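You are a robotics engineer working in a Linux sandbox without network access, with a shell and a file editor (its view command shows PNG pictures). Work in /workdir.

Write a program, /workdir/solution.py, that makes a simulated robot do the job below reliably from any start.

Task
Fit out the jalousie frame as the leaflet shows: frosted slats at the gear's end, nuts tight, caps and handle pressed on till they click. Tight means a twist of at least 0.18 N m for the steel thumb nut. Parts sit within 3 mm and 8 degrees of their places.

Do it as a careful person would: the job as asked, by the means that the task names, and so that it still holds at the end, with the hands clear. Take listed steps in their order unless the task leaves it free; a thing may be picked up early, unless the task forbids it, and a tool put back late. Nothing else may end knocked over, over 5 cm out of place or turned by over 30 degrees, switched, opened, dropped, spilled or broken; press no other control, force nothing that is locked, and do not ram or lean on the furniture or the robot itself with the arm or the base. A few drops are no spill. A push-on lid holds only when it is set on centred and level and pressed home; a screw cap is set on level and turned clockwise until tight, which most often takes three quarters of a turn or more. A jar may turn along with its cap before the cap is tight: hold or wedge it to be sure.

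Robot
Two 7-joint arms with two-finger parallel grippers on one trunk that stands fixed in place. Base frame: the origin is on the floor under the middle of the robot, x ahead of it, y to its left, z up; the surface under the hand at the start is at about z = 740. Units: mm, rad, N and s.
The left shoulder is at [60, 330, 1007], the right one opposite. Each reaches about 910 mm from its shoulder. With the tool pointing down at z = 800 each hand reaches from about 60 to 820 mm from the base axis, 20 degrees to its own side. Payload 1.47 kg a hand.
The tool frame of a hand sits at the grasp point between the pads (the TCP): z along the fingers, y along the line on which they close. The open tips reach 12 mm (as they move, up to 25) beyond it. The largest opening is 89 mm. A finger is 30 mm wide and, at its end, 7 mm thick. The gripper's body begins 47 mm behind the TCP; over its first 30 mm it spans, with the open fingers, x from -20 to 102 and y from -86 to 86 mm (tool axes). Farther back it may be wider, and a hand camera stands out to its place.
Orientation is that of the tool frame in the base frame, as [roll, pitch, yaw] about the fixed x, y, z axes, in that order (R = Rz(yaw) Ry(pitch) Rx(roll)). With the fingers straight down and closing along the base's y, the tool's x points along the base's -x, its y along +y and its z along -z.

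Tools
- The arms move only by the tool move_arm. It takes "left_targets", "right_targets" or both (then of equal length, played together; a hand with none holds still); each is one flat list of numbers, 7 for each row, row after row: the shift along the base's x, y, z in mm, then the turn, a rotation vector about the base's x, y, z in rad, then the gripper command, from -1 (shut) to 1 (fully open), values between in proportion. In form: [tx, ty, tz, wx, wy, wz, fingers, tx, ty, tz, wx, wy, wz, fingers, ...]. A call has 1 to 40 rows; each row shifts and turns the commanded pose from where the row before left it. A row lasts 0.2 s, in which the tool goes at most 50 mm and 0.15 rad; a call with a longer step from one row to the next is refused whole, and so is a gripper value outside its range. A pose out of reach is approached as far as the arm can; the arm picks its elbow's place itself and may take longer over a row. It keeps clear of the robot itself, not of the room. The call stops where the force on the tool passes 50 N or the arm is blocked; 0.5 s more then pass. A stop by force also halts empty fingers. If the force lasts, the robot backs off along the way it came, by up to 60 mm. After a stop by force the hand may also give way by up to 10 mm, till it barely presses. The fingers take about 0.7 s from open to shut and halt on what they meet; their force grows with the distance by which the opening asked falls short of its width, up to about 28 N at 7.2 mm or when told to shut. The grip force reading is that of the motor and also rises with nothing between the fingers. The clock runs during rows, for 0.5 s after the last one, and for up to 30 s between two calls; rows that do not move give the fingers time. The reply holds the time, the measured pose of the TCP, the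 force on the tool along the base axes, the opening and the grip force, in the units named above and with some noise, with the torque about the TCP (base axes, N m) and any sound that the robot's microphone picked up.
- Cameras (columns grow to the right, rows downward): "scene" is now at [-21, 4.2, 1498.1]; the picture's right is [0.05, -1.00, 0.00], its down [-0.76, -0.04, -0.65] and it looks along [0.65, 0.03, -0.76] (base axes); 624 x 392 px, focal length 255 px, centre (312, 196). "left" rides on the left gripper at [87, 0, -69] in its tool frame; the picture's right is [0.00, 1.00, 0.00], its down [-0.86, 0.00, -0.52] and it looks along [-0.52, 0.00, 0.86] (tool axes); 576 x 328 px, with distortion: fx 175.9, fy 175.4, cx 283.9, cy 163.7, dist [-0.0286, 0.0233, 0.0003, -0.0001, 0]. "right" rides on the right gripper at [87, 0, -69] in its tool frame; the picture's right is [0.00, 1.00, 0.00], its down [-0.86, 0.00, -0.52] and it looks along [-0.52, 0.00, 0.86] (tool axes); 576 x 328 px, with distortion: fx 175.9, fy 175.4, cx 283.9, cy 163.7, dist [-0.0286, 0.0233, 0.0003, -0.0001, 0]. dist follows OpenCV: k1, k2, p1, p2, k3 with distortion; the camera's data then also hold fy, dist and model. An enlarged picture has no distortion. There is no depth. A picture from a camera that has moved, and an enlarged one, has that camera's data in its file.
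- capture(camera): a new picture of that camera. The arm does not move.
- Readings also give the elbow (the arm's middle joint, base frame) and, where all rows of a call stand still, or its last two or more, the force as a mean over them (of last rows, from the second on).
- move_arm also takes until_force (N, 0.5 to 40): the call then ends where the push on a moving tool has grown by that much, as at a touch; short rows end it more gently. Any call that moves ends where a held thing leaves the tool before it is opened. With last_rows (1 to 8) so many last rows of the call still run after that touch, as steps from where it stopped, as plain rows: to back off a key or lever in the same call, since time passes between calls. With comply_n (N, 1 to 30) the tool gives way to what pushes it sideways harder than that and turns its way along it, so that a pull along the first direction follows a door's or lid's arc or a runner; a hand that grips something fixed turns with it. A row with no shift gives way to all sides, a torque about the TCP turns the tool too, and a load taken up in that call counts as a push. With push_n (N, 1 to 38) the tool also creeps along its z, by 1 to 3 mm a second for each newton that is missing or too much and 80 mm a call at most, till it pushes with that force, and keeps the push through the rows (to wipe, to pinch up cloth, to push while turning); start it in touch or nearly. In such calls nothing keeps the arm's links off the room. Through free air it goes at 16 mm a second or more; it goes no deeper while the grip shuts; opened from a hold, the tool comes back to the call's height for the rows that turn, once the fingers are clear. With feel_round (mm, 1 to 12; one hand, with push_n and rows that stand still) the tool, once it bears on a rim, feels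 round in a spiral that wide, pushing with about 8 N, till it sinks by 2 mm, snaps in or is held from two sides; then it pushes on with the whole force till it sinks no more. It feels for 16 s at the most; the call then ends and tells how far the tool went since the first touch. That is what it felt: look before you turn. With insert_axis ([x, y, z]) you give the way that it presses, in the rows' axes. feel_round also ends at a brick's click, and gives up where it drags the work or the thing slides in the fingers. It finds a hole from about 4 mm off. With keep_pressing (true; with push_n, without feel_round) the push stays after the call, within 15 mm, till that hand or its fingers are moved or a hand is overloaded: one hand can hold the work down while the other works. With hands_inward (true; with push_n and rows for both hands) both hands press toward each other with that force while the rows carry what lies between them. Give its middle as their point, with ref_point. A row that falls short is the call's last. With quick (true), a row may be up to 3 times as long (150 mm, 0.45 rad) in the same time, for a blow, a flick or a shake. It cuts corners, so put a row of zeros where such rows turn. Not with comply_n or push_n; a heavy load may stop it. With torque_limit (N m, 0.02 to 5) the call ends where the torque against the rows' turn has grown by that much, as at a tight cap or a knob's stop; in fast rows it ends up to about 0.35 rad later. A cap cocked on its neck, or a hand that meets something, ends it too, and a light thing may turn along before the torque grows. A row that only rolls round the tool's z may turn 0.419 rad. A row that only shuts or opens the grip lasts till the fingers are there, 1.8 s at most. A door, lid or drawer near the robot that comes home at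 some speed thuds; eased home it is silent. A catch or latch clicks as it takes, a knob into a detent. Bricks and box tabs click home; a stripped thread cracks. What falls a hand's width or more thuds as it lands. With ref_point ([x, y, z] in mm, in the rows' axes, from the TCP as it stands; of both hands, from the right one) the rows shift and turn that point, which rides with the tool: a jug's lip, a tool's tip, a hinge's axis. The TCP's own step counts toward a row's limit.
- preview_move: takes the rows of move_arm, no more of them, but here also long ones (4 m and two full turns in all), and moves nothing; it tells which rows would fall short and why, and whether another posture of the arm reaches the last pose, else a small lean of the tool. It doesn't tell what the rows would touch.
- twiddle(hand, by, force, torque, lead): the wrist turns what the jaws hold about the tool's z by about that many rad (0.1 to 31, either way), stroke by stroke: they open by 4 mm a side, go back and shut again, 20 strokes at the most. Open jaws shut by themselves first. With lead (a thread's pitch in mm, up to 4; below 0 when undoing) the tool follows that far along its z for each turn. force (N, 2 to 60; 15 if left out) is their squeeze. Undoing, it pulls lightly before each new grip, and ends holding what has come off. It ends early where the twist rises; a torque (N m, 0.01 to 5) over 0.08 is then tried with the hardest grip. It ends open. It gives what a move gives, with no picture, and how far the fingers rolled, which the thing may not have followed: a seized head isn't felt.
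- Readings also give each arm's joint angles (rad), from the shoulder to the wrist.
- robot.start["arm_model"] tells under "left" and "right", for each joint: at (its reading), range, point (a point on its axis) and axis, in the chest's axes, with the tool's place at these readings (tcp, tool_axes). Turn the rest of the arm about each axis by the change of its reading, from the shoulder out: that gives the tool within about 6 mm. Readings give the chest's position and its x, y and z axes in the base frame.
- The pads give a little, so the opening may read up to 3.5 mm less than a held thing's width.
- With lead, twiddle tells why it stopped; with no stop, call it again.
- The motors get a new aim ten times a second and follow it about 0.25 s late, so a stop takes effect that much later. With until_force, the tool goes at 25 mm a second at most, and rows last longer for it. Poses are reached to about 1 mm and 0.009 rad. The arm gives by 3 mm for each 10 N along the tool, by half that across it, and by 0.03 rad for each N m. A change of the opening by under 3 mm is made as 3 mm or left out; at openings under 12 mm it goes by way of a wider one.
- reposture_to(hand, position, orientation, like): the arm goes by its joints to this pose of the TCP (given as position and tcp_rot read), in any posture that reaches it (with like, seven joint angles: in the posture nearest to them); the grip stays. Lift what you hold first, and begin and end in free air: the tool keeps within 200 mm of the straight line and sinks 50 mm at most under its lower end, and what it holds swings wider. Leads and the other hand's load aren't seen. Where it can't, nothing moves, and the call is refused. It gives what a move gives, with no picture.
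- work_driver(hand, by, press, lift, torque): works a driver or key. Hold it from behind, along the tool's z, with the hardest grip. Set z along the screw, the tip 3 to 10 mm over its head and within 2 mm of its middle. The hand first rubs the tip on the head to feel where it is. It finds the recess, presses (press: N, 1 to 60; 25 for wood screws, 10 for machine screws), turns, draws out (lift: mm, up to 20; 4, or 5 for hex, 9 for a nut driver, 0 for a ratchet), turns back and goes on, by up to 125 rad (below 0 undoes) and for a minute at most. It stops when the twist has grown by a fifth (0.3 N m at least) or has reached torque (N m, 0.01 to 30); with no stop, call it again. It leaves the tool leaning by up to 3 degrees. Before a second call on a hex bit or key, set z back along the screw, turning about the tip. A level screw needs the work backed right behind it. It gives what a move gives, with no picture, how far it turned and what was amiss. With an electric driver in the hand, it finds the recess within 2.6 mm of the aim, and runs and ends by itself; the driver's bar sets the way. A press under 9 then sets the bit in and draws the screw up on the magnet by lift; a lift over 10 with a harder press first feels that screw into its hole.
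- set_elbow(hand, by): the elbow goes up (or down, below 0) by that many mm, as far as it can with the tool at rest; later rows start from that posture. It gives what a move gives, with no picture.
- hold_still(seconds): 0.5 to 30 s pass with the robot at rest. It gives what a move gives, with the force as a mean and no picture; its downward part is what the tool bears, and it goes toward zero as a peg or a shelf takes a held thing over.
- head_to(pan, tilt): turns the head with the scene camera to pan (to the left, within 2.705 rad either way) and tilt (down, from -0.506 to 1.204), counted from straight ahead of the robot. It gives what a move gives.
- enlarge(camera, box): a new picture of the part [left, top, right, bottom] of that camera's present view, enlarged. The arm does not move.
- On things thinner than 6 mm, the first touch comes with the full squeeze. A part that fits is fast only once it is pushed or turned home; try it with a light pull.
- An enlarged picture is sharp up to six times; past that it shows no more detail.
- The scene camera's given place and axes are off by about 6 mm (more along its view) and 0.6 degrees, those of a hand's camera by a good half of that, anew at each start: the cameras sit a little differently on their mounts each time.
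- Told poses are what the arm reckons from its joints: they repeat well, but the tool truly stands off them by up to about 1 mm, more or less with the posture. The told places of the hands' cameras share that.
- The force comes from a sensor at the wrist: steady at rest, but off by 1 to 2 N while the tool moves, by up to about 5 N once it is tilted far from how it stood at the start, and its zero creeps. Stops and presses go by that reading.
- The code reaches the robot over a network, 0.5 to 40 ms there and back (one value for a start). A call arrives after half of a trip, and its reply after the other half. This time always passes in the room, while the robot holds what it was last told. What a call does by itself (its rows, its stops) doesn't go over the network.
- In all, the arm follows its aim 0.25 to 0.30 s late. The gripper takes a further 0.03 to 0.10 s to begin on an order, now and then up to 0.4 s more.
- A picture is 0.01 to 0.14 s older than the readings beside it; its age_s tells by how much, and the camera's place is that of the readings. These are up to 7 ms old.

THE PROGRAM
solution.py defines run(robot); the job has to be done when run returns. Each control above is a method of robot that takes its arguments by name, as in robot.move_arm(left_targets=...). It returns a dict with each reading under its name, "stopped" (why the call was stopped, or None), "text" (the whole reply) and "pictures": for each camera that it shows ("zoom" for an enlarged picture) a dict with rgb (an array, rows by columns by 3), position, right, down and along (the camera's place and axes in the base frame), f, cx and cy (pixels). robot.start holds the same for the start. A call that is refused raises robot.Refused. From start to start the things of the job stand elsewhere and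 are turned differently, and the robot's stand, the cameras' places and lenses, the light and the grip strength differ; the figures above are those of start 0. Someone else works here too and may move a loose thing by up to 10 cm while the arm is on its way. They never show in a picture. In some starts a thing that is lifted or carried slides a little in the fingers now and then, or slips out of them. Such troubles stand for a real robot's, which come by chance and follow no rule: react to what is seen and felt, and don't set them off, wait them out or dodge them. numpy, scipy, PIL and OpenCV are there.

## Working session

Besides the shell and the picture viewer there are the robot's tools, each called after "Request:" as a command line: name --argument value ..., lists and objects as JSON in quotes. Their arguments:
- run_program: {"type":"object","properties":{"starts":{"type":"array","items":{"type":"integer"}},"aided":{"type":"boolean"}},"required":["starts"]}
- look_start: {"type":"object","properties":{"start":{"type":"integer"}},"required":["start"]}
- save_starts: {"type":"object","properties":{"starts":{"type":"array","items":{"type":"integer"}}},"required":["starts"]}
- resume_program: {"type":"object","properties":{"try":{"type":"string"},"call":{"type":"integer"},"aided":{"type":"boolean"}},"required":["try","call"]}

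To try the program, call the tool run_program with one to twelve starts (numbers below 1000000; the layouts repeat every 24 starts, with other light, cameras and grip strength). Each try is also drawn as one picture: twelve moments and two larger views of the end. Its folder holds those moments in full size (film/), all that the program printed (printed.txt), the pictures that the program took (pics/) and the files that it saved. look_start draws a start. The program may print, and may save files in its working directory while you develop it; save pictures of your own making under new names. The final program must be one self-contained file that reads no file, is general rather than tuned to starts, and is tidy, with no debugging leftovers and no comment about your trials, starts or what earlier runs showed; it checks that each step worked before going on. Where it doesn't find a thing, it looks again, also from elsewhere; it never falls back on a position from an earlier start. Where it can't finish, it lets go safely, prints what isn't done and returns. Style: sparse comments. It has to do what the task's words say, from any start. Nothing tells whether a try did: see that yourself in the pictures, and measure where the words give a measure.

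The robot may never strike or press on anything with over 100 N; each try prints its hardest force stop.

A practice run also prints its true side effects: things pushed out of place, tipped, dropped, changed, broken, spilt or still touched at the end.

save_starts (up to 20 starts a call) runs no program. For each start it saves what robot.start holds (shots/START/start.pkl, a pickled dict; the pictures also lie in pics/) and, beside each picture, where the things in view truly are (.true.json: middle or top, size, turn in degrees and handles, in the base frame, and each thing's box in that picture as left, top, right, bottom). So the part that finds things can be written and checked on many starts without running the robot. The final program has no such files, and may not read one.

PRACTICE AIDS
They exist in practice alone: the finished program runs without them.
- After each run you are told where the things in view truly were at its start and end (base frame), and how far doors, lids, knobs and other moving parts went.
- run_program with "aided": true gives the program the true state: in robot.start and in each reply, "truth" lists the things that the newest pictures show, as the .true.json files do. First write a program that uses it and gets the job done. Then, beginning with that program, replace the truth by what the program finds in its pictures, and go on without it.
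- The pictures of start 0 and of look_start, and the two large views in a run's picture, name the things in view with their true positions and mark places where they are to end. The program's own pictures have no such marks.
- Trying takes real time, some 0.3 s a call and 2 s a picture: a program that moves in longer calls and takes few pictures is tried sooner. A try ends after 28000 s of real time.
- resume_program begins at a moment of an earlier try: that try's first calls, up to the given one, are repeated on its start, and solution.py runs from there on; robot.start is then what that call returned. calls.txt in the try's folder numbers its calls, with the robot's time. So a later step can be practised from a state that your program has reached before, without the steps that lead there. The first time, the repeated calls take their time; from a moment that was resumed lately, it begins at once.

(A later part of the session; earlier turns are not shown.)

```bash
cd /workdir; cat src/p2_vision.py
```

```text
# Vision

class Lens:
    """What is learnt about a camera: its mounting error and the colour that it gives to grey steel."""

    def __init__(self):
        self.error, self.grey = np.zeros(6), np.ones(3)

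    def balance(self, photos, frame):
        jambs = np.array([[x, y, JAMB_TOP] for x in range(-130, 131, 10) for y in (-153, -135, 135, 153)])
        self.grey = self.grey * np.median(colours(out_of(frame, jambs), photos), 0)


class Photo:
    """An enlarged picture. Blockers are (shape, pose) of things in the way."""

    def __init__(self, picture, lens, blockers=()):
        self.rgb, self.f, self.lens, self.blockers = picture['rgb'], picture['f'], lens, list(blockers)
        self.centre = np.array([picture['cx'], picture['cy']]) - 0.5
        self.size = np.array(self.rgb.shape[1::-1])
        axes = Rotation.from_matrix(np.c_[picture['right'], picture['down'], picture['along']])
        self.told = pose(picture['position'], axes.as_matrix())
        image = cv2.GaussianBlur(tone(self.rgb), (0, 0), 1.0)
        self.slopes = np.dstack([cv2.Sobel(image, -1, 1, 0, scale=1 / 8), cv2.Sobel(image, -1, 0, 1, scale=1 / 8)])
        self.grain = max(0.25, float(np.percentile(np.sqrt((self.slopes[::3, ::3] ** 2).mean(2)), 35)))

    @property
    def camera(self):
        return self.told @ pose(self.lens.error[:3], turn(self.lens.error[3:]))

    def project(self, P):
        q = into(self.camera, P)
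        return self.centre + self.f * q[..., :2] / np.maximum(q[..., 2:], 1)

    def shows(self, P, blockers=()):
        uv = self.project(P)
        seen = ((uv > 4) & (uv < self.size - 5)).all(1)
        for shape, X in self.blockers + list(blockers):
            seen[seen] = ~shape.hides(into(X, P[seen]), into(X, self.camera[:3, 3]), skin=-0.5)
        return seen

    def edges(self, uv, n, reach):
        """Offset and strength of the likeliest edge along each normal."""
        steps = np.arange(-int(reach) - 2, int(reach) + 3)
        t = np.c_[n[:, 1], -n[:, 0]]
        slopes = 0
        for along in (-2, 0, 2):
            at = ((uv + along * t)[:, None] + steps[:, None] * n[:, None]).astype(np.float32)
            slopes = slopes + cv2.remap(self.slopes, at, None, cv2.INTER_LINEAR) / 3
        square = lambda d: ((slopes[..., :3] * d[:, None, :1] + slopes[..., 3:] * d[:, None, 1:]) ** 2).mean(2)
        g = np.sqrt(square(n))
        mid, floor = g[:, 1:-1], 1.5 * self.grain
        upright = (g * g / (g * g + square(t) + 1e-6))[:, 1:-1]
        strength = (mid >= g[:, :-2]) & (mid > g[:, 2:]) & (mid > floor)
        strength = strength * mid / (mid + 2 * floor) * upright ** 3
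        j = (strength * np.exp(-(steps[1:-1] / reach) ** 2)).argmax(1)
        i = np.arange(len(j))
        a, b, c = g[i, j], g[i, j + 1], g[i, j + 2]
        return steps[j + 1] + np.clip(0.5 * (a - c) / np.minimum(a - 2 * b + c, -1e-6), -0.5, 0.5), strength[i, j]

    def match(self, shape, X, reach, blockers=()):
        """For the model's visible edge points: place, pixels per mm of shift, offset, strength, pixel size."""
        C = self.camera
        P, T = shape.outline(into(X, C[:3, 3]))
        P, T = out_of(X, P), T @ X[:3, :3].T
        seen = self.shows(P, blockers) & (norm(np.cross(T, unit(P - C[:3, 3]))) > 0.3)
        P, T = P[seen], T[seen]
        if len(P) < 8:
            return None
        uv, q = self.project(P), into(C, P)
        t = unit(self.project(P + 0.01 * T) - uv)
        n = np.c_[-t[:, 1], t[:, 0]]
        pull = np.c_[n, -(n * q[:, :2]).sum(1) / q[:, 2]] * self.f / q[:, 2:] @ C[:3, :3].T
        pixel = np.median(q[:, 2]) / self.f
        return (P, pull, *self.edges(uv, n, max(reach / pixel, 2)), pixel)


def tone(rgb):
    return np.sqrt(rgb.astype(np.float32) + 8) * 24


def colours(P, photos, blockers=()):
    found = [np.ones(3)]
    for photo in photos:
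        u, v = np.round(photo.project(P[photo.shows(P, blockers)])).astype(int).T
        found.append((photo.rgb[v, u] + 2.0) / photo.lens.grey)
    return np.vstack(found)


def agreement(shape, X, photos, blockers=()):
    """How much of the model's outline lies on edges of the pictures, from 0 to 1."""
    total, count = 0.0, 10
    for photo in photos:
        found = photo.match(shape, X, 0.6, blockers)
        if found:
            _, _, offset, strength, pixel = found
            total += (strength * np.exp(-0.5 * (offset / max(1.0, 0.45 / pixel)) ** 2)).sum()
            count += len(offset)
    return total / count


def refine(shape, X, photos, shift, twist, reaches, blockers=(), lens=None, axes=np.eye(3)):
    """Fits a pose to the pictures' edges, and with lens the camera's mounting too.

    shift and twist say how far X may be off along and about the axes, reaches how far to look.
    """
    X0, size = X, 12 + 3 * len(photos)
    spread = np.r_[np.ones(3) * shift, np.ones(3) * twist, [3.5] * 3, [0.007] * 3, [0.3] * (size - 12)]
    basis = np.eye(size)
    basis[:3, :3] = basis[3:6, 3:6] = axes
    prior = basis @ np.diag(spread ** -2.0) @ basis.T
    for reach in reaches:
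        drift = np.zeros(size)
        drift[:6] = np.r_[X[:3, 3] - X0[:3, 3], rotvec(X[:3, :3] @ X0[:3, :3].T)]
        if lens is not None:
            drift[6:12] = lens.error
        H, g = prior.copy(), -prior @ drift
        for i, photo in enumerate(photos):
            found = photo.match(shape, X, reach, blockers)
            if not found:
                continue
            P, pull, offset, strength, pixel = found
            J, C = np.zeros((len(P), size)), photo.camera
            J[:, :6] = np.c_[pull, np.cross(P - X[:3, 3], pull)]
            if lens is not None:
                J[:, 6:12] = -np.c_[pull @ C[:3, :3], np.cross(P - C[:3, 3], pull) @ C[:3, :3]]
            if len(photos) > 1:
                J[:, 12 + 3 * i:15 + 3 * i] = -pull
            weight = 0.15 * strength / (1 + (offset / max(0.4 * reach / pixel, 0.8)) ** 2)
            H += J.T @ (J * weight[:, None])
            g += J.T @ (weight * offset)
        step = np.linalg.solve(H, g)
        X = pose(X[:3, 3] + step[:3], turn(step[3:6]) @ X[:3, :3])
        if lens is not None:
            lens.error += step[6:12]
    return X


class Sheet:
    """The edge directions of some pictures from one viewpoint, laid out on a level plane."""

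    def __init__(self, photos, middle, half, cell, margin, blockers=()):
        self.eye, self.middle, self.cell = photos[0].camera[:3, 3], np.array(middle, float), cell
        self.margin = int(margin / cell)
        nx, ny = (np.ones(2) * half / cell).astype(int) + self.margin
        self.corner = self.middle[:2] - cell * np.array([nx - self.margin, ny - self.margin])
        P = self.middle + cell * np.stack(np.mgrid[-nx:nx + 1, -ny:ny + 1, 0:1], -1)[:, :, 0]
        self.field = np.zeros(P.shape[:2] + (2,), np.float32)
        for photo in photos:
            seen = photo.shows(P[::2, ::2].reshape(-1, 3), blockers).reshape(nx + 1, ny + 1)
            seen = cv2.erode(cv2.resize(seen.astype(np.uint8), P.shape[1::-1]), np.ones((5, 5))) > 0
            if not seen.any():
                continue
            pixels = photo.f * cell / norm(self.eye - self.middle)
            image = cv2.GaussianBlur(tone(photo.rgb), (0, 0), max(0.4 * pixels, 0.3))
            image = cv2.remap(image, photo.project(P).astype(np.float32), None, cv2.INTER_LINEAR,
                              borderMode=cv2.BORDER_REPLICATE)
            image = cv2.GaussianBlur(image, (0, 0), 0.6) - cv2.GaussianBlur(image, (0, 0), 3)
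            a, b = cv2.Sobel(image, -1, 0, 1, scale=1 / 8), cv2.Sobel(image, -1, 1, 0, scale=1 / 8)
            m = (a * a + b * b).mean(2)
            ridge = m > 0.6 * cv2.dilate(m, np.ones((3, 3)))
            knee = 1.0 + 8 * np.percentile(m[seen], 35)
            self.field[seen] = (np.dstack([(a * a - b * b).mean(2), (2 * a * b).mean(2)])
                                * (ridge / (m + knee))[..., None])[seen]
        self.field = cv2.GaussianBlur(self.field, (0, 0), 1.0) * 1.5

    def scores(self, shapes, R, z):
        """The match of the shapes, turned by R and with their origin at height z, at every place."""
        X, m = pose(np.r_[self.middle[:2], z], R), self.margin
        flat = lambda P: (self.eye + (P - self.eye) * (self.middle[2] - self.eye[2]) / (P[:, 2:] - self.eye[2]))[:, :2]
        stencil, length = np.zeros((2 * m + 1, 2 * m + 1, 2), np.float32), 0
        for shape, offset in shapes:
            Y = X @ offset
            P, T = shape.outline(into(Y, self.eye))
            q = flat(out_of(Y, P))
            d = (flat(out_of(Y, P + 0.01 * T)) - q) * 100
            ij = np.clip(np.round((q - self.middle[:2]) / self.cell).astype(int) + m, 0, 2 * m)
            votes = np.c_[d[:, 1] ** 2 - d[:, 0] ** 2, -2 * d[:, 0] * d[:, 1]] / (norm(d)[:, None] + 1e-6)
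            np.add.at(stencil, (ij[:, 0], ij[:, 1]), votes)
            length += norm(d).sum()
        return cv2.matchTemplate(self.field, stencil / float(length), cv2.TM_CCORR)

    def search(self, shapes, attitudes, peaks=1, apart=15):
        """(score, pose) for the best places of each attitude (R, z), best first."""
        found = []
        for R, z in attitudes:
            scores = self.scores(shapes, R, z)
            for _ in range(peaks):
                i, j = np.unravel_index(scores.argmax(), scores.shape)
                found.append((float(scores[i, j]), pose(np.r_[self.corner + self.cell * np.array([i, j]), z], R)))
                cv2.circle(scores, (int(j), int(i)), int(apart / self.cell), -1.0, -1)
        return best_first(found)

    def clutter(self):
        """(strength, place) where edges of several directions meet, strongest first."""
        blur = lambda image: cv2.GaussianBlur(image, (0, 0), 7 / self.cell)
        field = self.field * (norm(self.field) > 0.3)[..., None]
        busy, found = blur(norm(field)) - norm(blur(field)), []
        while busy.max() > 0.06:
            i, j = np.unravel_index(busy.argmax(), busy.shape)
            place = self.corner + self.cell * (np.array([i, j]) - self.margin)
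            found.append((float(busy[i, j]), np.r_[place, self.middle[2]]))
            cv2.circle(busy, (int(j), int(i)), int(22 / self.cell), 0.0, -1)
        return found


# The tilts at which parts come to rest, and how far they have rolled then.
RESTING = {'cap': [(0, 0), (90, 0), (180, 0)], 'spindle': [(0, 0), (81, 0), (90, 0), (102, 0)],
           'nut': [(0, 0), (62, 0), (76, 0), (90, 0), (180, 0)], 'handle': [(0, 0), (92, 10), (92, -10), (112, 0)],
           'housing': [(0, 0)], 'bar': [(0, 0)], 'slat': [(0, 0)]}


def lowest(kind, X):
    return (FINE[kind].cloud() @ X[2, :3]).min() + X[2, 3]


def laid(kind, place, R, floor):
    return pose(np.r_[place[:2], floor - lowest(kind, pose(R=R))], R)


def tilted(tilt, roll=0):
    return turn(tilt * DEG * EX) @ turn(roll * DEG * EZ)


@functools.lru_cache(None)
def attitudes(kind, floor):
    """The ways a part may rest on a level surface, as (R, z)."""
    found = []
    for tilt, roll in RESTING[kind]:
        R = tilted(tilt, roll)
        span = 360 if tilt % 180 else 1 if kind in ROUND else 180
        step = 2 if kind in LONG else {'housing': 6, 'cap': 20}.get(kind, 12)
        found += [(turn(yaw * DEG * EZ) @ R, floor - lowest(kind, pose(R=R))) for yaw in range(0, span, step)]
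    return found


def settled(kind, X, floors):
    """X put into the resting pose that it nearly has, if there is one."""
    up = X[2, :3]
    for (tilt, roll), floor in itertools.product(RESTING[kind], floors):
        ups = [tilted(tilt, roll + 180)[2], tilted(tilt, roll)[2]]
        if kind in ROUND:
            ups = [np.r_[unit(up[:2]) * np.sin(tilt * DEG), np.cos(tilt * DEG)]]
        true_up = min(ups, key=lambda u: angle(u, up))
        Y = laid(kind, X[:3, 3], X[:3, :3] @ swing(true_up, up), floor)
        if angle(true_up, up) < 5 * DEG and abs(Y[2, 3] - X[2, 3]) < 3:
            return Y
    return X


def hues(kind, rgb):
    """Which of the colours a kind of part may have."""
    g, b = (rgb[:, 1:] / rgb[:, :1]).T
    brown = (g < 0.89) & (b > 0.5)
    return {'cap': (b < 0.5) & (g - b < 0.36) & (g < 0.7), 'spindle': (b < 0.5) & (g - b > 0.33), 'housing': brown,
            'handle': brown, 'bar': b > 0.85, 'nut': b > 0.8, 'slat': b > 0}[kind]


def merit(kind, X, photos, blockers=()):
    """How well a part at X agrees with the pictures in outline and colour."""
    share = hues(kind, colours(out_of(X, 0.8 * FINE[kind].cloud()), photos, blockers)).mean()
    return agreement(FINE[kind], X, photos, blockers) * min(1, 0.1 + 1.8 * share)


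def frosted(X, photos, blockers):
    rgb = colours(out_of(X, FINE['slat'].cloud() * [1, 0.6, 0.5] + 12 * EZ), photos, blockers)
    return bool(np.median(rgb[:, 1] / rgb[:, 0]) < 1.3)


def squarest(photos, place):
    """The one picture, in a list, that has this place nearest to its middle."""
    return [min(photos, key=lambda photo: np.abs(photo.project(place) / photo.size - 0.5).max())]


def best_first(found):
    return sorted(found, key=lambda f: -f[0])


def distinct(found, count, apart, twist=9.0):
    """The best (score, pose) pairs that differ in place or in the direction of their axes."""
    kept = []
    for score, X in best_first(found):
        if all(norm(X[:3, 3] - Y[:3, 3]) > apart or angle(X[:3, 2], Y[:3, 2]) > twist for _, Y in kept):
            kept.append((score, X))
            if len(kept) == count:
                break
    return kept


def along_ray(X, eye, z):
    """X moved along the line of sight to height z."""
    return moved(X, (eye - X[:3, 3]) * (z - X[2, 3]) / (eye[2] - X[2, 3]))


def rivals(kind, X):
    """X and the poses that are easily mistaken for it."""
    if kind == 'slat':
        return [X @ pose([x, y, 0]) for x in (0, -4, 4) for y in (0, -6, 6, -12, 12)]
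    if kind == 'bar':
        return [X @ pose([x, 0, 0]) for x in (0, -4, 4, -8, 8, -12, 12)]
    if kind not in ROUND:
        return [X]
    level = unit(np.cross(X[:3, 2], EZ) + 1e-6 * EX)
    swapped = pose(X[:3, 3], turn(np.pi * np.cross(level, X[:3, 2])) @ X[:3, :3])
    return [Y @ pose([0, 0, z]) for Y in (X, swapped) for z in ((0, -3, 3, -7, 7) if abs(X[2, 2]) < 0.8 else (0,))]


def grounded(kind, X, eye, heights):
    """The poses along the line of sight in which a part at X neither floats nor sinks in."""
    footprint = (0.55 if kind == 'slat' else 0.75) * FINE[kind].cloud()
    path = [along_ray(X, eye, X[2, 3] - lowest(kind, X) + TABLE + z) for z in (0, 10, 20, 35, 50)]
    floors, found = np.unique(np.round([heights(out_of(Y, footprint)).max() for Y in path], 1)), []
    for floor in floors:
        Y = along_ray(X, eye, X[2, 3] - lowest(kind, X) + floor)
        found.append((-abs(heights(out_of(Y, footprint)).max() - floor), Y))
    return [Y for misfit, Y in found if misfit > max(m for m, _ in found) - 1]


def pinpoint(kind, photos, near, heights, blockers=(), within=26):
    """(merit, pose) of a part near the pose that it is believed to have."""
    shape, long, stereo = FINE[kind], kind in LONG, len(photos) > 1
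    tried = [near, moved(near, 4 * EZ)] * stereo
    for photo in photos:
        cell = max(1.2 if long else 0.7, 1.2 * norm(photo.camera[:3, 3] - near[:3, 3]) / photo.f)
        sheet = Sheet([photo], near[:3, 3], within, cell, 170 if long else 65)
        floor = np.median(heights(out_of(near, shape.cloud())))
        for _, X in distinct(sheet.search([(shape, np.eye(4))], attitudes(kind, round(floor)), 2), 6, 6, 0.3):
            tried += grounded(kind, X, sheet.eye, heights)

    def best(poses, shift, twist, reaches):
        fits = [refine(shape, X, photos, shift, twist, reaches, blockers) for X in poses]
        return best_first([(merit(kind, X, photos, blockers), X) for X in fits if lowest(kind, X) > TABLE - 3]
                          + [(0, near)])[0]

    twist = [0.03, 0.03, 0.1] if long else 0.2
    X = best(tried, [4, 4, 0.5], twist, (4, 3, 2, 1.5, 1))[1]
    score, X = best(rivals(kind, X), [3, 3, 1.5 if stereo else 0.3], twist, (2.5, 2, 1.5, 1, 0.7, 0.7))
    floors = np.unique(heights(out_of(X, shape.cloud())))
    rest = best([settled(kind, X, floors)], [1, 1, 0.01], [1e-4, 1e-4, 0.05], (1.5, 1, 0.7))
    return rest if rest[0] > 0.8 * score else (score, X)


def locate(shape, photos, middle, half, blockers):
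    """(agreement, pose) of a fixture that stands somewhere in an area."""
    counts, found = np.ceil(np.ones(2) * half / 230).astype(int), []
    turns = [(turn(yaw * DEG * EZ), TABLE) for yaw in range(-80, 81, 2)]
    for cell in np.ndindex(*counts):
        centre = np.r_[middle[:2] + half * ((2 * np.array(cell) + 1) / counts - 1), TABLE + 0.7 * shape.bounds()[1][2]]
        sheet = Sheet(photos, centre, half / counts, 2.5, 200, blockers)
        found += sheet.search([(shape, np.eye(4))], turns, 2, 20)
    fit = lambda X: refine(shape, X, photos, [12, 12, 0.1], [1e-3, 1e-3, 0.05], (9, 7, 5, 4, 3, 2), blockers)
    best = lambda poses: best_first([(agreement(shape, X, photos, blockers), X) for X in map(fit, poses)])[0]
    X = best(X for _, X in distinct(found, 5, 15))[1]
    return best(X @ pose([x, y, 0]) for x, y in ((0, 0), (5, 0), (-5, 0), (0, 10), (0, -10), (0, 21), (0, -21)))
```

```bash
cd /workdir; cat src/p3_arm.py; cat src/p4_plan.py
```

```text
# Arms

LENS_AT, LENS_ALONG = np.array([87.0, 0, -69]), np.array([-0.516, 0, 0.857])
FULL_REACH = 649.0


class Arm:
    def __init__(self, link, side):
        self.link, self.side, self.sign = link, side, 1 if side == 'left' else -1
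        start = link.robot.start
        model, chest = start['arm_model'][side], pose(start['chest position'], np.array(start['chest axes']).T)
        self.rest, self.limits = np.array(model['at']), np.array(model['range'])
        self.pivots = out_of(chest, np.array(model['point']))
        self.axes = unit(np.array(model['axis']) @ chest[:3, :3].T)
        self.tool = chest @ pose(model['tcp'], Rotation.from_matrix(np.array(model['tool_axes']).T).as_matrix())
        self.shoulder = self.pivots[0]
        camera, self.optics = camera_of(start['pictures'][side])
        self.mount, self.lens = inverse(self.X) @ camera, Lens()
        self.aim, self.order = self.X, 1.0
        self.home = pose([300, self.sign * 560, 1080], pointing(self.sign * 0.7))
        self.frame = self.part = self.grasp = self.pick = self.hold = self.gripped = None

    def read(self, name):
        return np.array(self.link.readings[f'{self.side}_{name}'], float)

    @property
    def X(self):
        return pose(self.read('position'), Rotation.from_euler('xyz', self.read('tcp_rot')).as_matrix())

    @property
    def width(self):
        return float(self.read('gripper_width'))

    @property
    def force(self):
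        return self.read('ft_force')

    @property
    def joints(self):
        return self.read('joint angles')

    def forward(self, q):
        """The tool's pose and the joints' pivots and axes."""
        R, t, pivots, axes = np.eye(3), np.zeros(3), [], []
        for pivot, axis, change in zip(self.pivots, self.axes, q - self.rest):
            pivots.append(R @ pivot + t)
            axes.append(R @ axis)
            Q = turn(axis * change)
            t, R = t + R @ (pivot - Q @ pivot), R @ Q
        return pose(t, R) @ self.tool, np.array(pivots), np.array(axes)

    def stretch(self, X):
        """The distance from shoulder to wrist that this tool pose needs."""
        w = X[..., :3, 3] - 247 * X[..., :3, 2] - self.shoulder
        along = (w * X[..., :3, 2]).sum(-1)
        return np.hypot(np.sqrt(np.abs((w * w).sum(-1) - along ** 2)) - 76, along)

    def solve(self, X, q=None):
        """Joint angles for a tool pose, elbow up, or None."""
        if self.stretch(X) > FULL_REACH - 1:
            return None
        if q is None:
            w = X[:3, 3] - 247 * X[:3, 2] - self.shoulder
            bend = 2 * np.arccos(max(self.stretch(X), 200) / (FULL_REACH + 10))
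            lift = np.arctan2(norm(w[:2]), w[2]) - bend / 2
            lean = np.arctan2(X[:2, 2] @ unit(w[:2]), -X[2, 2])
            q = np.array([np.arctan2(w[1], w[0]) * np.sign(self.axes[0][2]), lift, 0, bend, 0,
                          np.pi - lift - bend - lean, 0])
            Y, _, axes = self.forward(q)
            x = swing(X[:3, 2], Y[:3, 2]) @ X[:3, 0]
            q[6] = np.arctan2(np.cross(Y[:3, 0], x) @ axes[6], Y[:3, 0] @ x)
        q = np.array(q)
        for _ in range(50):
            Y, pivots, axes = self.forward(q)
            error = np.r_[(X[:3, 3] - Y[:3, 3]) / 300, rotvec(X[:3, :3] @ Y[:3, :3].T)]
            J = np.c_[np.cross(axes, Y[:3, 3] - pivots) / 300, axes].T
            pseudo = J.T @ np.linalg.inv(J @ J.T + 2e-5 * np.eye(6))
            ease = -q * [0, 0, 0.3, 0, 0.1, 0, 0]
            step = pseudo @ error + ease - pseudo @ (J @ ease)
            q += step * min(1, 0.4 / np.abs(step).max())
            if np.abs(error).max() < 3e-4 and np.abs(step).max() < 0.01:
                break
        q[6] = (q[6] + np.pi) % (2 * np.pi) - np.pi
        return q if np.abs(error).max() < 2e-3 and self.slack(q) > 0.03 and q[3] > 0.4 else None

    def slack(self, q):
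        return min((q - self.limits[:, 0]).min(), (self.limits[:, 1] - q).min())

    def check_grip(self):
        if self.part and self.width < self.gripped - 2.5:
            raise Trouble(f'the {self.part.kind} has slipped')

    def rows(self, rows, **options):
        """Plays rows of (shift, turn) and returns why they were stopped, if they were."""
        for first in range(0, len(rows), 40):
            part = rows[first:first + 40]
            flat = [float(x) for row in part for x in (*row, self.order)]
            stopped = self.link.call('move_arm', **{self.side + '_targets': flat}, **options)['stopped']
            for row in part:
                self.aim = pose(self.aim[:3, 3] + row[:3], turn(row[3:]) @ self.aim[:3, :3])
            miss = self.X[:3, 3] - self.aim[:3, 3]
            if stopped or set(options) - {'until_force'} or norm(miss) > 8 + 0.35 * norm(self.force):
                self.aim = self.X
            elif norm(miss) < 1.5:
                self.aim = moved(self.aim, 0.25 * miss)
            self.check_grip()
            if stopped:
                return stopped

    def line(self, X, step=30.0, wait=0, **options):
        shift, twist = X[:3, 3] - self.aim[:3, 3], rotvec(X[:3, :3] @ self.aim[:3, :3].T)
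        count = int(max(norm(shift) / step, norm(twist) / 0.12)) + 1
        return self.rows([np.r_[shift, twist] / count] * count + [np.zeros(6)] * wait, **options)

    def shift(self, by, step=30.0, **options):
        return self.line(moved(self.aim, by), step, **options)

    def open_to(self, width):
        self.order = float(np.clip(width / 44.5 - 1, -1, 1))
        self.rows([np.zeros(6)] * 3)

    def bear_down(self, force, lowest_z):
        """Touches down and pushes ever harder until it clicks, giving way to what pushes sideways."""
        clicks, zero = self.link.clicks, self.force
        self.shift((lowest_z - self.aim[2, 3]) * EZ, 1.5, until_force=3)
        for _ in range(20):
            load = self.force - zero
            self.link.note('   push', self.X[:3, 3] - self.aim[:3, 3], self.X[2, 3] - lowest_z, load, self.read('ft_torque'))
            if self.link.clicks > clicks or load[2] > force - 1 or self.X[2, 3] < lowest_z + 1:
                break
            step = np.r_[0.12 * load[:2], -0.22 * min(6, force - load[2]), 0, 0, 0]
            if self.rows([step] + [np.zeros(6)] * 3):
                break
        self.rows([np.r_[self.X[:3, 3] - self.aim[:3, 3], 0, 0, 0] / 3] * 3)
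        return self.link.clicks > clicks

    def jump(self, X, q, halvings=2):
        """Goes to X by the joints, in shorter legs if the whole way is refused."""
        angles = Rotation.from_matrix(X[:3, :3]).as_euler('xyz')
        try:
            reply = self.link.call('reposture_to', hand=self.side, position=X[:3, 3].tolist(),
                                   orientation=angles.tolist(), like=q.tolist())
        except Trouble:
            if not halvings:
                raise
            half = (self.joints + q) / 2
            return self.jump(self.forward(half)[0], half, halvings - 1) or self.jump(X, q, halvings - 1)
        self.aim = self.X if reply['stopped'] else X
        self.check_grip()
        return reply['stopped']

    def photo(self, target, span):
        """An enlarged picture of a point, about span mm wide."""
        picture = self.link.enlarge(self.side, self.optics, into(self.X @ self.mount, target), span)
        return Photo(picture, self.lens, [(hand_outline(round(self.width)), self.X)])


def camera_of(picture):
    """A camera's pose, and its focal length, centre and size."""
    return (pose(picture['position'], np.c_[picture['right'], picture['down'], picture['along']]),
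            (picture['f'], np.array([picture['cx'], picture['cy']]), np.array(picture['rgb'].shape[1::-1])))


def hand_outline(width):
    """The part of the hand that its own camera sees."""
    s = Shape(10)
    s.boxes = hand_shape(width).boxes[:9]
    return s


class Link:
    """The robot, its newest readings and what it has heard."""

    def __init__(self, robot):
        self.robot, self.readings, self.clicks, self.still = robot, dict(robot.start), 0, False

    def call(self, name, **arguments):
        try:
            reply = getattr(self.robot, name)(**arguments)
        except self.robot.Refused as refusal:
            raise Trouble(f'{name} was refused: {refusal}')
        self.readings.update(reply)
        heard = ' '.join(line for line in reply['text'].splitlines() if line.startswith('heard'))
        self.clicks += heard.count('snap') + heard.count('click')
        self.still = name in ('hold_still', 'enlarge')
        return reply

    def enlarge(self, camera, optics, q, span):
        """A picture about span mm wide round the point q, which is given in the camera's axes."""
        f, centre, size = optics
        half = size / np.clip(size[0] * q[2] / f / span, 1, 6) / 2
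        middle = np.clip(centre + f * q[:2] / max(q[2], 1), half, size - half)
        if not self.still:
            self.call('hold_still', seconds=0.5)
        box = [int(round(x)) for x in np.r_[middle - half, middle + half]]
        return self.call('enlarge', camera=camera, box=box)['pictures']['zoom']


# Planning

class Part:
    def __init__(self, kind, X, score=1.0, frosted=False):
        self.kind, self.shape, self.X, self.score, self.frosted = kind, FINE[kind], X, score, frosted
        self.fitted = self.fast = False
        self.turned = self.misses = 0

    @property
    def place(self):
        return self.X[:3, 3]

    @property
    def points(self):
        return out_of(self.X, self.shape.cloud())

    @property
    def top(self):
        return self.points[:, 2].max()

    @property
    def tilt(self):
        return angle(self.X[:3, 2], EZ)

    def off(self, G):
        """How far the part is from G: sideways, upward and in attitude."""
        twist = angle(self.X[:3, 2], G[:3, 2])
        if self.kind not in ROUND:
            twist = max(twist, np.arccos(min(abs(self.X[:3, 0] @ G[:3, 0]), 1)))
        return norm((self.place - G[:3, 3])[:2]), self.place[2] - G[2, 3], twist

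    def runs_into(self, shape, X):
        return (shape.distance(into(X, out_of(self.X, 0.7 * self.shape.cloud()))) < 0).mean() > 0.12


def gap(shape, X, points, limit=40.0):
    """The least distance from a shape to the points, up to a limit."""
    lo, hi = shape.bounds()
    P = into(X, points)
    P = P[((P > lo - limit) & (P < hi + limit)).all(1)]
    return min(limit, shape.distance(P).min()) if len(P) else limit


@functools.lru_cache(None)
def hand_corners(width):
    return np.array([c for box in hand_shape(width).boxes for c in itertools.product(*zip(*box))])


def headroom(T, width):
    return (T[..., 2, :3] @ hand_corners(width).T).min(-1) + T[..., 2, 3] - TABLE


def arm_gap(arm, q, points):
    """The least distance from wrist and forearm to the points and the table."""
    T, pivots, _ = arm.forward(q)
    balls = np.vstack([np.linspace(pivots[3], pivots[5], 6), T[:3, 3] - np.outer([205, 255], T[:3, 2])])
    points = points[points[:, 2] > balls[:, 2].min() - 110]
    return min([balls[:, 2].min() - TABLE] + [norm(points - ball).min() for ball in balls if len(points)]) - 62


# Where the pads hold a part: middle, closing axis, width, depths behind the tips, cost.
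GRIPS = {
    'slat': [((0, y, z), EX, 5, (depth,), abs(y) / 60 + cost) for y in range(-90, 91, 30)
             for z, depth, cost in ((20, 20, 0), (26, 14, 1.5))],
    'bar': [((x, 0, 1), EY, 18, (4,), abs(x) / 40) for x in (0, -60, 60)],
    'cap': [((0, 0, 1), EX, 15, (6, 4), 0), ((0, 0, 4), EX, 15, (4,), 0.8), ((0, 0, 0), EZ, 18, (4,), 3)],
    'spindle': [((0, 0, -2), EX, 18, (6, 4), 0), ((0, 0, 16), EX, 8, (7, 4), 1.5), ((0, 0, 0), EZ, 56, (3,), 4)],
    'housing': [((0, 0, 6), turn(yaw * DEG * EZ)[0], 34, (8, 5), 0) for yaw in range(0, 180, 15)],
    'nut': [((0, 0, 11), EX, 25, (4, 7), 0), ((0, 0, -6), EX, 15, (5,), 2), ((0, 0, 0), EZ, 32, (5,), 3)],
    'handle': [((0, 0, -2), EY, 16, (5,), 0), ((0, 0, 8.5), EX, 48, (4, 2.5), 0.3), ((0, 0, -9), EX, 16, (4,), 2),
               ((0, 0, 0), EZ, 32, (4,), 3)],
}
STEEPEST = {'slat': 55, 'bar': 30, 'cap': 75, 'spindle': 75, 'housing': 35, 'nut': 1, 'handle': 75}
USABLE_REACH = 641.0


class Grasp:
    """A way to hold a kind of part: tool is the tool's pose in the part's frame."""

    def __init__(self, tool, middle, width, cost):
        self.tool, self.middle, self.width, self.cost = tool, middle, width, cost
        self.lean = angle(tool[:3, 2], -EZ)


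class Move:
    """The tool at T with joint angles q, the fingers opening by slack."""

    def __init__(self, cost, T, q, slack):
        self.cost, self.T, self.q, self.slack = cost, T, q, slack


@functools.lru_cache(None)
def grasps(kind):
    found = []
    for middle, axis, width, depths, cost in GRIPS[kind]:
        middle, by_ends = np.array(middle, float), axis[2] > 0
        spots = [(side, depth, 0.3 * rank + (side / 10) ** 2) for rank, depth in enumerate(depths)
                 for side in (0, -7, 7)] + [(side, depths[-1], abs(side) - 8.5) for side in (-12.5, -11, 11, 12.5)]
        leans = range(-60, 61, 5) if kind in ('slat', 'bar', 'housing') else range(-175, 181, 5)
        for c, lean in itertools.product((axis, -axis)[:1 + by_ends], (0,) if by_ends and kind in ROUND else leans):
            z = turn(c * lean * DEG) @ (EY if by_ends else -EZ)
            R = np.c_[np.cross(c, z), c, z]
            for side, depth, price in spots:
                tool = pose(middle - R @ [side, 0, tip_reach(width) - depth], R)
                if gap(hand_shape(width + 6), tool, FINE[kind].cloud(), 3) > 1.5:
                    found.append(Grasp(tool, middle, width, cost + price))
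    return found


def spun(X, kind):
    """The poses in which a part looks the same as at X."""
    if kind in ROUND and abs(X[2, 2]) < 0.99:
        X = X @ pose(R=turn(np.arctan2(-X[2, 0], X[2, 1]) * EZ))
    return [X @ pose(R=turn(yaw * DEG * EZ)) for yaw in range(0, 360, 15 if kind in ROUND else 180)]


def strain(arm, T, width):
    """What reach and tilt cost for a stack of tool poses."""
    stretch = arm.stretch(T)
    cost = (np.maximum(stretch - 610, 0) / 25) ** 2 + (np.arccos(np.clip(-T[:, 2, 2], -1, 1)) / 0.9) ** 2
    possible = (stretch < USABLE_REACH) & (headroom(T, width) > 0.4) & (np.abs(T[:, 2, 1]) < 0.45)
    return np.where(possible, cost + 6 * np.abs(T[:, 2, 1]), np.inf)


def posture(arm, T, points):
    """Joint angles that hold the tool at T clear of everything, or None."""
    q = arm.solve(T)
    if q is not None and arm.slack(q) > 0.12 and q[3] < 2.9 and abs(q[2]) < 0.9 and arm_gap(arm, q, points) > 8:
        return q


class Planner:
    """Chooses grasps among the given obstacle points."""

    def __init__(self, points):
        self.points, self.rated = points, {}

    def rate(self, arm, T, width, slacks, own):
        key = (arm.side, width, slacks, *np.round(T[:3].ravel() * 50))
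        if key not in self.rated:
            near = self.points[norm(self.points - T[:3, 3]) < 230]
            room = lambda w: min(gap(hand_shape(w), T, near, 8), 2.5 * headroom(T, w))
            cramped = lambda room: np.inf if room < 1 else (8 - room) ** 2 / 20
            shut = room(width)
            costs = [(cramped(min(shut, room(width + s))) + 6 / s + s / 60, s) for s in slacks
                     if shut > 1 and (own is None or gap(hand_shape(width + s), T, own, 3) > 1.5)]
            cost, slack = min(costs + [(np.inf, 0)])
            q = posture(arm, T, self.points) if cost < np.inf else None
            cost += np.inf if q is None else (q[6] / 3) ** 2 + (max(q[3] - 2.6, 0) / 0.3) ** 2 + q[2] ** 2
            self.rated[key] = cost, q, slack
        return self.rated[key]

    def cheapest(self, arm, costs, T, width, slacks, budget=60.0, own=None):
        """The best Move to one of the tool poses T, or None."""
        best = None
        for i in np.argsort(costs):
            if costs[i] + 0.9 >= budget:
                break
            more, q, slack = self.rate(arm, T[i], width, slacks, own)
            if costs[i] + more < budget:
                budget = costs[i] + more
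                best = Move(budget, T[i], q, slack)
        return best

    def plan(self, arm, part, goals, steepest=180, rough=False):
        """The best (cost, grasp, pick, place) that takes the part to one of the goals (cost, pose), or None.

        A rough plan counts on the closing pads turning the part into line.
        """
        kind, own = part.kind, np.vstack([part.points - rise * EZ for rise in (0, 10, 20)])
        skews = [(0, np.eye(3))]
        if kind == 'slat':
            skews += [(abs(a) / 2, turn(part.X[:3, 1] * a * DEG)) for a in (-6, -3, 3, 6)]
        elif rough:
            skews += [(abs(a) / 4, turn(a * DEG * EZ)) for a in (-24, -12, 12, 24)]
        extras, starts = map(np.array, zip(*[(c, X) for c, _ in skews for X in spun(part.X, kind)]))
        twists = np.repeat([pose(R=Q) for _, Q in skews], len(starts) // len(skews), 0)
        prices, ends = map(np.array, zip(*[(c, X) for c, G in goals for X in spun(G, kind)]))
        options = []
        for g in (g for g in grasps(kind) if g.lean < steepest * DEG + 1e-3):
            middles = starts[:, :3, :3] @ g.middle + starts[:, :3, 3]
            A = twists @ starts @ g.tool
            A[:, :3, 3] += middles - np.einsum('nij,nj->ni', twists[:, :3, :3], middles)
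            a = extras + strain(arm, A, g.width)
            if a.min() < np.inf:
                b = prices + strain(arm, ends @ g.tool, g.width)
                options.append((g.cost + a.min() + b.min(), g, a, A, b))
        best, bound, patience = None, 60.0, 60
        for floor, g, a, A, b in sorted(options, key=lambda o: o[0]):
            patience -= best is not None
            if floor + 2 > bound or not patience:
                break
            pick = self.cheapest(arm, a, A, g.width, (26, 18, 12, 7), bound - g.cost - b.min() - 0.7, own)
            place = pick and self.cheapest(arm, b, ends @ g.tool, g.width, (11, 6), bound - g.cost - pick.cost)
            if place:
                bound = g.cost + pick.cost + place.cost
                best = bound, g, pick, place
        return best


def raised(arm, T, z):
    """T lifted to height z at least, and drawn in as far as the reach asks."""
    limit = max(arm.stretch(T), 625)
    U = moved(T, max(z - T[2, 3], 0) * EZ)
    while arm.stretch(U) > limit + 0.01:
        U = moved(U, 3 * unit((arm.shoulder - U[:3, 3] + 247 * U[:3, 2]) * [1, 1, 0]))
    return U


def free_room(arm, q, points):
    """The least distance from the arm and its load to anything."""
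    T, width = arm.forward(q)[0], round(arm.width)
    room = min(gap(hand_shape(width), T, points), headroom(T, width), arm_gap(arm, q, points))
    if arm.part:
        X = T @ arm.hold
        room = min(room, gap(arm.part.shape, X, points), lowest(arm.part.kind, X) - TABLE)
    return room


def passable(arm, q0, q1, points):
    count = int(np.abs(q1 - q0).max() / 0.07) + 3
    return all(free_room(arm, q, points) > 22 for q in np.linspace(q0, q1, count))
```

```bash
cd /workdir; cat src/p5_scene.py
```

```text
# Moving about and finding things

SPANS = {'slat': 430, 'bar': 380, 'housing': 190, 'cap': 140, 'spindle': 150, 'nut': 140, 'handle': 150}
SURE, LIKELY = 0.45, 0.22


class Scene:
    """The robot and what it knows of the things on the table."""

    def __init__(self, robot):
        self.link = Link(robot)
        self.arms = self.left, self.right = Arm(self.link, 'left'), Arm(self.link, 'right')
        self.head, self.optics, self.lens = *camera_of(robot.start['pictures']['scene']), Lens()
        self.fixtures, self.parts, self.doubts = {}, [], []

    @property
    def frame(self):
        return self.fixtures['frame'][1]

    def other(self, arm):
        return self.right if arm is self.left else self.left

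    def solids(self, without=None):
        return list(self.fixtures.values()) + [(part.shape, part.X) for part in self.parts if part is not without]

    def obstacles(self, without=None):
        return np.vstack([out_of(X, shape.cloud()) for shape, X in self.solids(without)] + [np.zeros(3)])

    def heights(self, P):
        """The height of what stands firm under each point."""
        z = np.full(len(P), TABLE)
        for shape, X in list(self.fixtures.values()) + [(part.shape, part.X) for part in self.parts if part.fitted]:
            q = into(X, P)[:, :2]
            for lo, hi in shape.boxes if shape is not LEAFLET else ():
                z = np.maximum(z, (X[2, 3] + hi[2]) * ((q > lo[:2]) & (q < hi[:2])).all(1))
        return z

    def travel(self, arm, T, q):
        """Takes the tool to T, over whatever stands in between."""
        points, home = self.obstacles(arm.part), arm.solve(arm.home)
        for z, by_home in ((870, False), (910, False), (960, False), (1030, False), (1030, True)):
            A, B = raised(arm, arm.aim, z), raised(arm, T, z)
            qa, qb = arm.solve(A, arm.joints) if z > arm.aim[2, 3] else arm.joints, arm.solve(B, q)
            stops = [qa, home, qb] if by_home else [qa, qb]
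            if qa is not None and qb is not None and all(passable(arm, a, b, points) for a, b in zip(stops, stops[1:])):
                break
        else:
            raise Trouble('there is no free way')
        stopped = (z > arm.aim[2, 3] and arm.line(A) or by_home and arm.jump(arm.home, home)
                   or arm.jump(B, qb) or z > T[2, 3] and arm.line(T, 15))
        if stopped:
            raise Trouble(stopped)

    def park(self, arm):
        if norm(arm.X[:3, 3] - arm.home[:3, 3]) > 20:
            try:
                self.travel(arm, arm.home, arm.solve(arm.home))
            except Trouble:
                if arm.line(raised(arm, arm.aim, 980), 10, until_force=15) or arm.jump(arm.home, arm.solve(arm.home)):
                    raise

    def overview(self, target, span):
        """A scene picture about span mm wide."""
        picture = self.link.enlarge('scene', self.optics, into(self.head, np.array(target, float)), span)
        return Photo(picture, self.lens, [(hand_shape(round(arm.width)), arm.X) for arm in self.arms])

    def look(self, arm, target, offset, span, yaws=(0, -40, 40, -90, 90, -140, 140)):
        """A hand picture about span mm wide, from about offset (outward, leftward, up) of the target."""
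        self.park(self.other(arm))
        if arm.width < 80:
            arm.open_to(89)
        out = unit((target - arm.shoulder) * [1, 1, 0])
        points, options = self.obstacles(), []
        for back, up, yaw, lean in itertools.product(range(0, 281, 40), (0, 40, 90), yaws, (31, 15, 0, 45, -15)):
            eye = target + (offset[0] - back) * out + offset[1] * np.cross(EZ, out) + (offset[2] + up) * EZ
            R = pointing(np.arctan2(out[1], out[0]) + yaw * DEG, lean * DEG)
            T, ray = pose(eye - R @ LENS_AT, R), unit(target - eye) @ R
            if arm.stretch(T) < 630 and abs(ray[1]) < 0.6 and -0.62 < ray[0] < 0.1:
                options.append((back / 40 + up / 40 + abs(yaw - yaws[0]) / 60 + 2 * angle(ray, LENS_ALONG), T))
        for _, T in sorted(options, key=lambda o: o[0])[:150]:
            q = posture(arm, T, points)
            if q is not None and free_room(arm, q, points) > 28:
                self.travel(arm, T, q)
                return arm.photo(target, span)
        raise Trouble('there is no place to look from')

    def find_frame(self):
        for span in (1050, 1500, 800):
            photo = self.overview([700, 50, 800], span)
            turns = [(turn(yaw * DEG * EZ), TABLE) for yaw in np.arange(-12, 13, 1.5)]
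            F = Sheet([photo], [670, 40, 775], span / 5, 3, 300).search([(BARE_FRAME, np.eye(4))], turns)[0][1]
            F = refine(BARE_FRAME, F, [photo], [8, 8, 0.1], [0.01, 0.01, 0.05], (9, 6, 4, 3))
            if agreement(BARE_FRAME, F, [photo]) > 0.25:
                self.fixtures['frame'] = FRAME, pose(F[:3, 3], turn(rotvec(F[:3, :3]) * EZ))
                self.find_leaflet(photo)
                return photo
        raise Trouble('the frame is not to be seen')

    def find_leaflet(self, photo):
        leans = [(self.frame[:3, :3] @ turn(yaw * DEG * EZ) @ turn(0.5 * EY), TABLE) for yaw in range(-20, 21, 2)]
        sheet = Sheet([photo], out_of(self.frame, 210 * EX), [60, 120], 3, 620)
        X = sheet.search([(LEAFLET, np.eye(4))], leans)[0][1]
        self.fixtures['leaflet'] = LEAFLET, refine(LEAFLET, X, [photo], [8, 8, 0.5], 0.03, (9, 6, 4, 3))

    def calibrate(self, arm, height):
        """Finds the frame as this arm reckons it, and how its camera sits. Tells whether that worked."""
        middle, photos = out_of(self.frame, np.array([0, 15.0 * arm.sign, 35])), []
        for offset, yaws in (((0, 0, 30), (0,)), ((-110, 0, 0), (140, 110, 90)), ((-110, 0, 0), (-140, -110, -90)),
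                             ((-60, 120, -10), (60, 30)), ((-60, -120, -10), (-60, -30))):
            with contextlib.suppress(Trouble):
                photos.append(self.look(arm, middle, offset + height * EZ, 620, yaws))
        if len(photos) < 3:
            return False
        arm.lens.error[:] = 0
        turns = [(turn(yaw * DEG * EZ) @ self.frame[:3, :3], TABLE) for yaw in range(-3, 4)]
        F = Sheet(photos[:1], self.frame[:3, 3] + 35 * EZ, 30, 2, 300).search([(BARE_FRAME, np.eye(4))], turns)[0][1]
        for shape, reaches in ((BARE_FRAME, (14, 12, 9, 7, 5, 4)), (FRAME, (3, 3, 2, 2, 2, 2))):
            F = refine(shape, F, photos, [10, 10, 0.3], [1e-4, 1e-4, 0.03], reaches, lens=arm.lens)
        arm.frame = F
        arm.lens.balance(photos, F)
        self.note('calibrate', arm.side, agreement(FRAME, F, photos), F[:3, 3], arm.lens.error, arm.lens.grey)
        return agreement(FRAME, F, photos) > 0.5

    def get_bearings(self):
        """Finds the frame, and by it the errors of the three cameras."""
        for arm in self.arms:
            self.park(arm)
        photo = self.find_frame()
        for arm in self.arms:
            if not any(self.calibrate(arm, height) for height in (260, 220, 310)):
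                raise Trouble(f'the {arm.side} camera does not make out the frame')
        seen, F = self.frame, self.right.frame
        self.fixtures['frame'] = FRAME, F
        self.lens.error[3:] = rotvec(swing(into(photo.told, seen[:3, 3]), into(photo.told, F[:3, 3])))
        refine(BARE_FRAME, F, [photo], 0.1, 1e-4, (12, 9, 7, 5, 4, 3, 3), lens=self.lens)
        self.lens.balance([photo], F)
        self.find_leaflet(photo)

    def lacks(self, kind):
        return sum(part.kind == kind and part.score > SURE for part in self.parts) < COUNTS[kind]

    def doubt(self, kind, place):
        """How often such a part was looked for here in vain."""
        return sum(k == kind and norm((P - place)[:2]) < 20 for k, P in self.doubts)

    def identify(self, kind, photos, near, within):
        """Lists a part of this kind near a pose, if it explains the picture better than what is listed."""
        photos = squarest(photos, near[:3, 3])
        blockers = list(self.fixtures.values()) + [(p.shape, p.X) for p in self.parts if p.fitted or p.kind in LONG]
        score, X = pinpoint(kind, photos, near, self.heights, blockers, within)
        part = Part(kind, X, score * 0.5 ** self.doubt(kind, X[:3, 3]), kind == 'slat' and frosted(X, photos, blockers))
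        if kind != 'slat':
            part.score *= min(1, photos[0].shows(part.points, blockers).mean() / 0.6)
        twins = [p for p in self.parts if part.runs_into(p.shape, p.X) or p.runs_into(part.shape, X)]
        beaten = any(p.fitted or p.score >= part.score for p in twins)
        self.note('  identify', kind, round(score, 2), round(part.score, 2), X[:3, 3], round(part.tilt / DEG), part.frosted, beaten)
        if part.score > LIKELY and not beaten and not any(part.runs_into(*f) for f in self.fixtures.values()):
            self.parts = [p for p in self.parts if p not in twins] + [part]
            spare = sorted((p for p in self.parts if p.kind == kind), key=lambda p: -p.score)[COUNTS[kind]:]
            self.parts = [p for p in self.parts if p not in spare]

    def find_fixture(self, name, shape, model, photos, middle, half):
        """Finds the board or the rack, unless it is still where it was."""
        blockers = [self.fixtures['frame'], self.fixtures['leaflet']]
        if name not in self.fixtures or agreement(model, self.fixtures[name][1], photos, blockers) < SURE:
            score, X = locate(model, photos, middle, half, blockers)
            self.note('fixture', name, round(score, 2), X[:3, 3], rotvec(X[:3, :3])[2] / DEG)
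            if score > SURE:
                self.fixtures[name] = shape, X

    def find_slats(self, photos, middle, half):
        untouched = not any(part.kind == 'slat' for part in self.parts)
        self.find_fixture('rack', RACK, rack_shape(3, SLOTS * untouched), photos, middle, half)
        for x in SLOTS if 'rack' in self.fixtures else ():
            near = self.fixtures['rack'][1] @ pose([x, 0, 49.5])
            if all(norm(part.place - near[:3, 3]) > 25 for part in self.parts):
                self.identify('slat', photos, near, 10)

    def scan(self, photos, middle, half, on_frame=False):
        """Lists the missing parts that pictures from one viewpoint show in an area."""
        if self.lacks('slat'):
            self.find_slats(photos, middle, half)
        if not on_frame or 'board' not in self.fixtures:
            self.find_fixture('board', BOARD, BOARD, photos, middle, half)
        known = lambda: [(BOARD_TRIM if shape is BOARD else shape, X) for shape, X in self.fixtures.values()
                         if shape is not FRAME or not on_frame] + [
                            (part.shape, part.X) for part in self.parts if part.score > SURE]
        if self.lacks('bar'):
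            sheet = Sheet(photos, middle, half, 1.6, 130, known())
            for _, X in distinct(sheet.search([(FINE['bar'], np.eye(4))], attitudes('bar', TABLE), 3), 10, 20):
                if self.lacks('bar'):
                    self.identify('bar', photos, self.landed(X, sheet.eye), 15)
        sheet = Sheet(photos, middle, half, 1.5, 0, known())
        for _, place in sheet.clutter()[:80]:
            near = self.landed(pose(place), sheet.eye)
            ray = np.array([along_ray(near, sheet.eye, near[2, 3] + z)[:3, 3] for z in range(-12, 48, 4)])
            if all(gap(part.shape, part.X, ray) > 12 for part in self.parts if part.score > SURE):
                around = near[:3, 3] + np.mgrid[-20:21:2, -20:21:2, 0:1].reshape(3, -1).T
                rgb = colours(around, squarest(photos, near[:3, 3]), known())
                for kind in COUNTS:
                    if kind not in LONG and self.lacks(kind) and hues(kind, rgb).mean() > 0.03:
                        self.identify(kind, photos, near, 45 if kind == 'housing' else 32)

    def landed(self, X, eye):
        """X moved along the line of sight to just above what lies below."""
        ray = np.array([along_ray(X, eye, TABLE + z)[:3, 3] for z in range(84, 11, -2)])
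        return pose(ray[np.argmax(ray[:, 2] < self.heights(ray) + 13)], X[:3, :3])

    def survey(self):
        """Brings the list of parts up to date with the scene camera."""
        for arm in self.arms:
            self.park(arm)
        tiles = [self.overview(out_of(self.frame, np.array([x, y, 0])), 520)
                 for x in (-290, -20, 240) for y in (-520, -190, 150, 480)]

        def gone(part):
            tile, others = squarest(tiles, part.place), self.solids(part)
            return tile[0].shows(part.points, others).mean() > 0.4 and merit(part.kind, part.X, tile, others) < 0.25

        self.parts = [part for part in self.parts if part.fitted or not gone(part)]
        self.scan(tiles, out_of(self.frame, np.array([-20, -20, 0])), [400, 675])
        self.note('survey', *['\n      %s %.2f %s t%.0f %s' % (p.kind, p.score, p.place, p.tilt / DEG, 'F' * p.frosted)
                              for p in self.parts if not p.fitted])

    def search(self):
        """Surveys the table. For what is still missing, the hand cameras sweep it."""
        self.survey()
        spots = [out_of(self.frame, np.array([x, y, 0])) for x in (-280, -40, 200) for y in (-480, -160, 160, 480)]
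        last = self.doubts[-1][1] if self.doubts else self.frame[:3, 3]
        for spot in sorted(spots, key=lambda spot: norm(spot - last)):
            if any(map(self.lacks, COUNTS)):
                with contextlib.suppress(Trouble):
                    photo = self.look(self.left if spot[1] > 0 else self.right, spot, (-20, 0, 380), 620)
                    self.scan([photo], spot, 230, on_frame=True)

    def examine(self, arm, part):
        """Finds a part's exact pose from two close pictures, or strikes it off the list."""
        kind, doubt = part.kind, self.doubt(part.kind, part.place)
        side = (110 if part.place[1] < arm.shoulder[1] else -110) * (-1) ** (doubt + part.misses)
        photos = [self.look(arm, part.place, offset, SPANS[kind])
                  for offset in ((-10 - 60 * (doubt % 3), 0, 230), (-50, side, 220))]
        others = self.solids(part)
        part.score, X = pinpoint(kind, photos, part.X, self.heights, others)
        self.note('examine', kind, round(part.score, 2), X[:3, 3], X[:3, 3] - part.place, round(angle(X[:3, 2], EZ) / DEG, 1))
        if (part.score < (0.35 if doubt else SURE) or any(Part(kind, X).runs_into(*solid) for solid in others)
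                or kind == 'slat' and frosted(X, photos, others) != part.frosted):
            self.doubts.append((kind, part.place))
            self.parts = [p for p in self.parts if p is not part and (p.fitted or not p.kind == kind == 'slat')]
            raise Trouble(f'the {kind} is not where it was')
        part.X = X @ pose(R=turn(np.pi * EX * (kind in LONG and X[2, 2] < 0)))
        part.score = max(part.score, SURE + 0.01)
```

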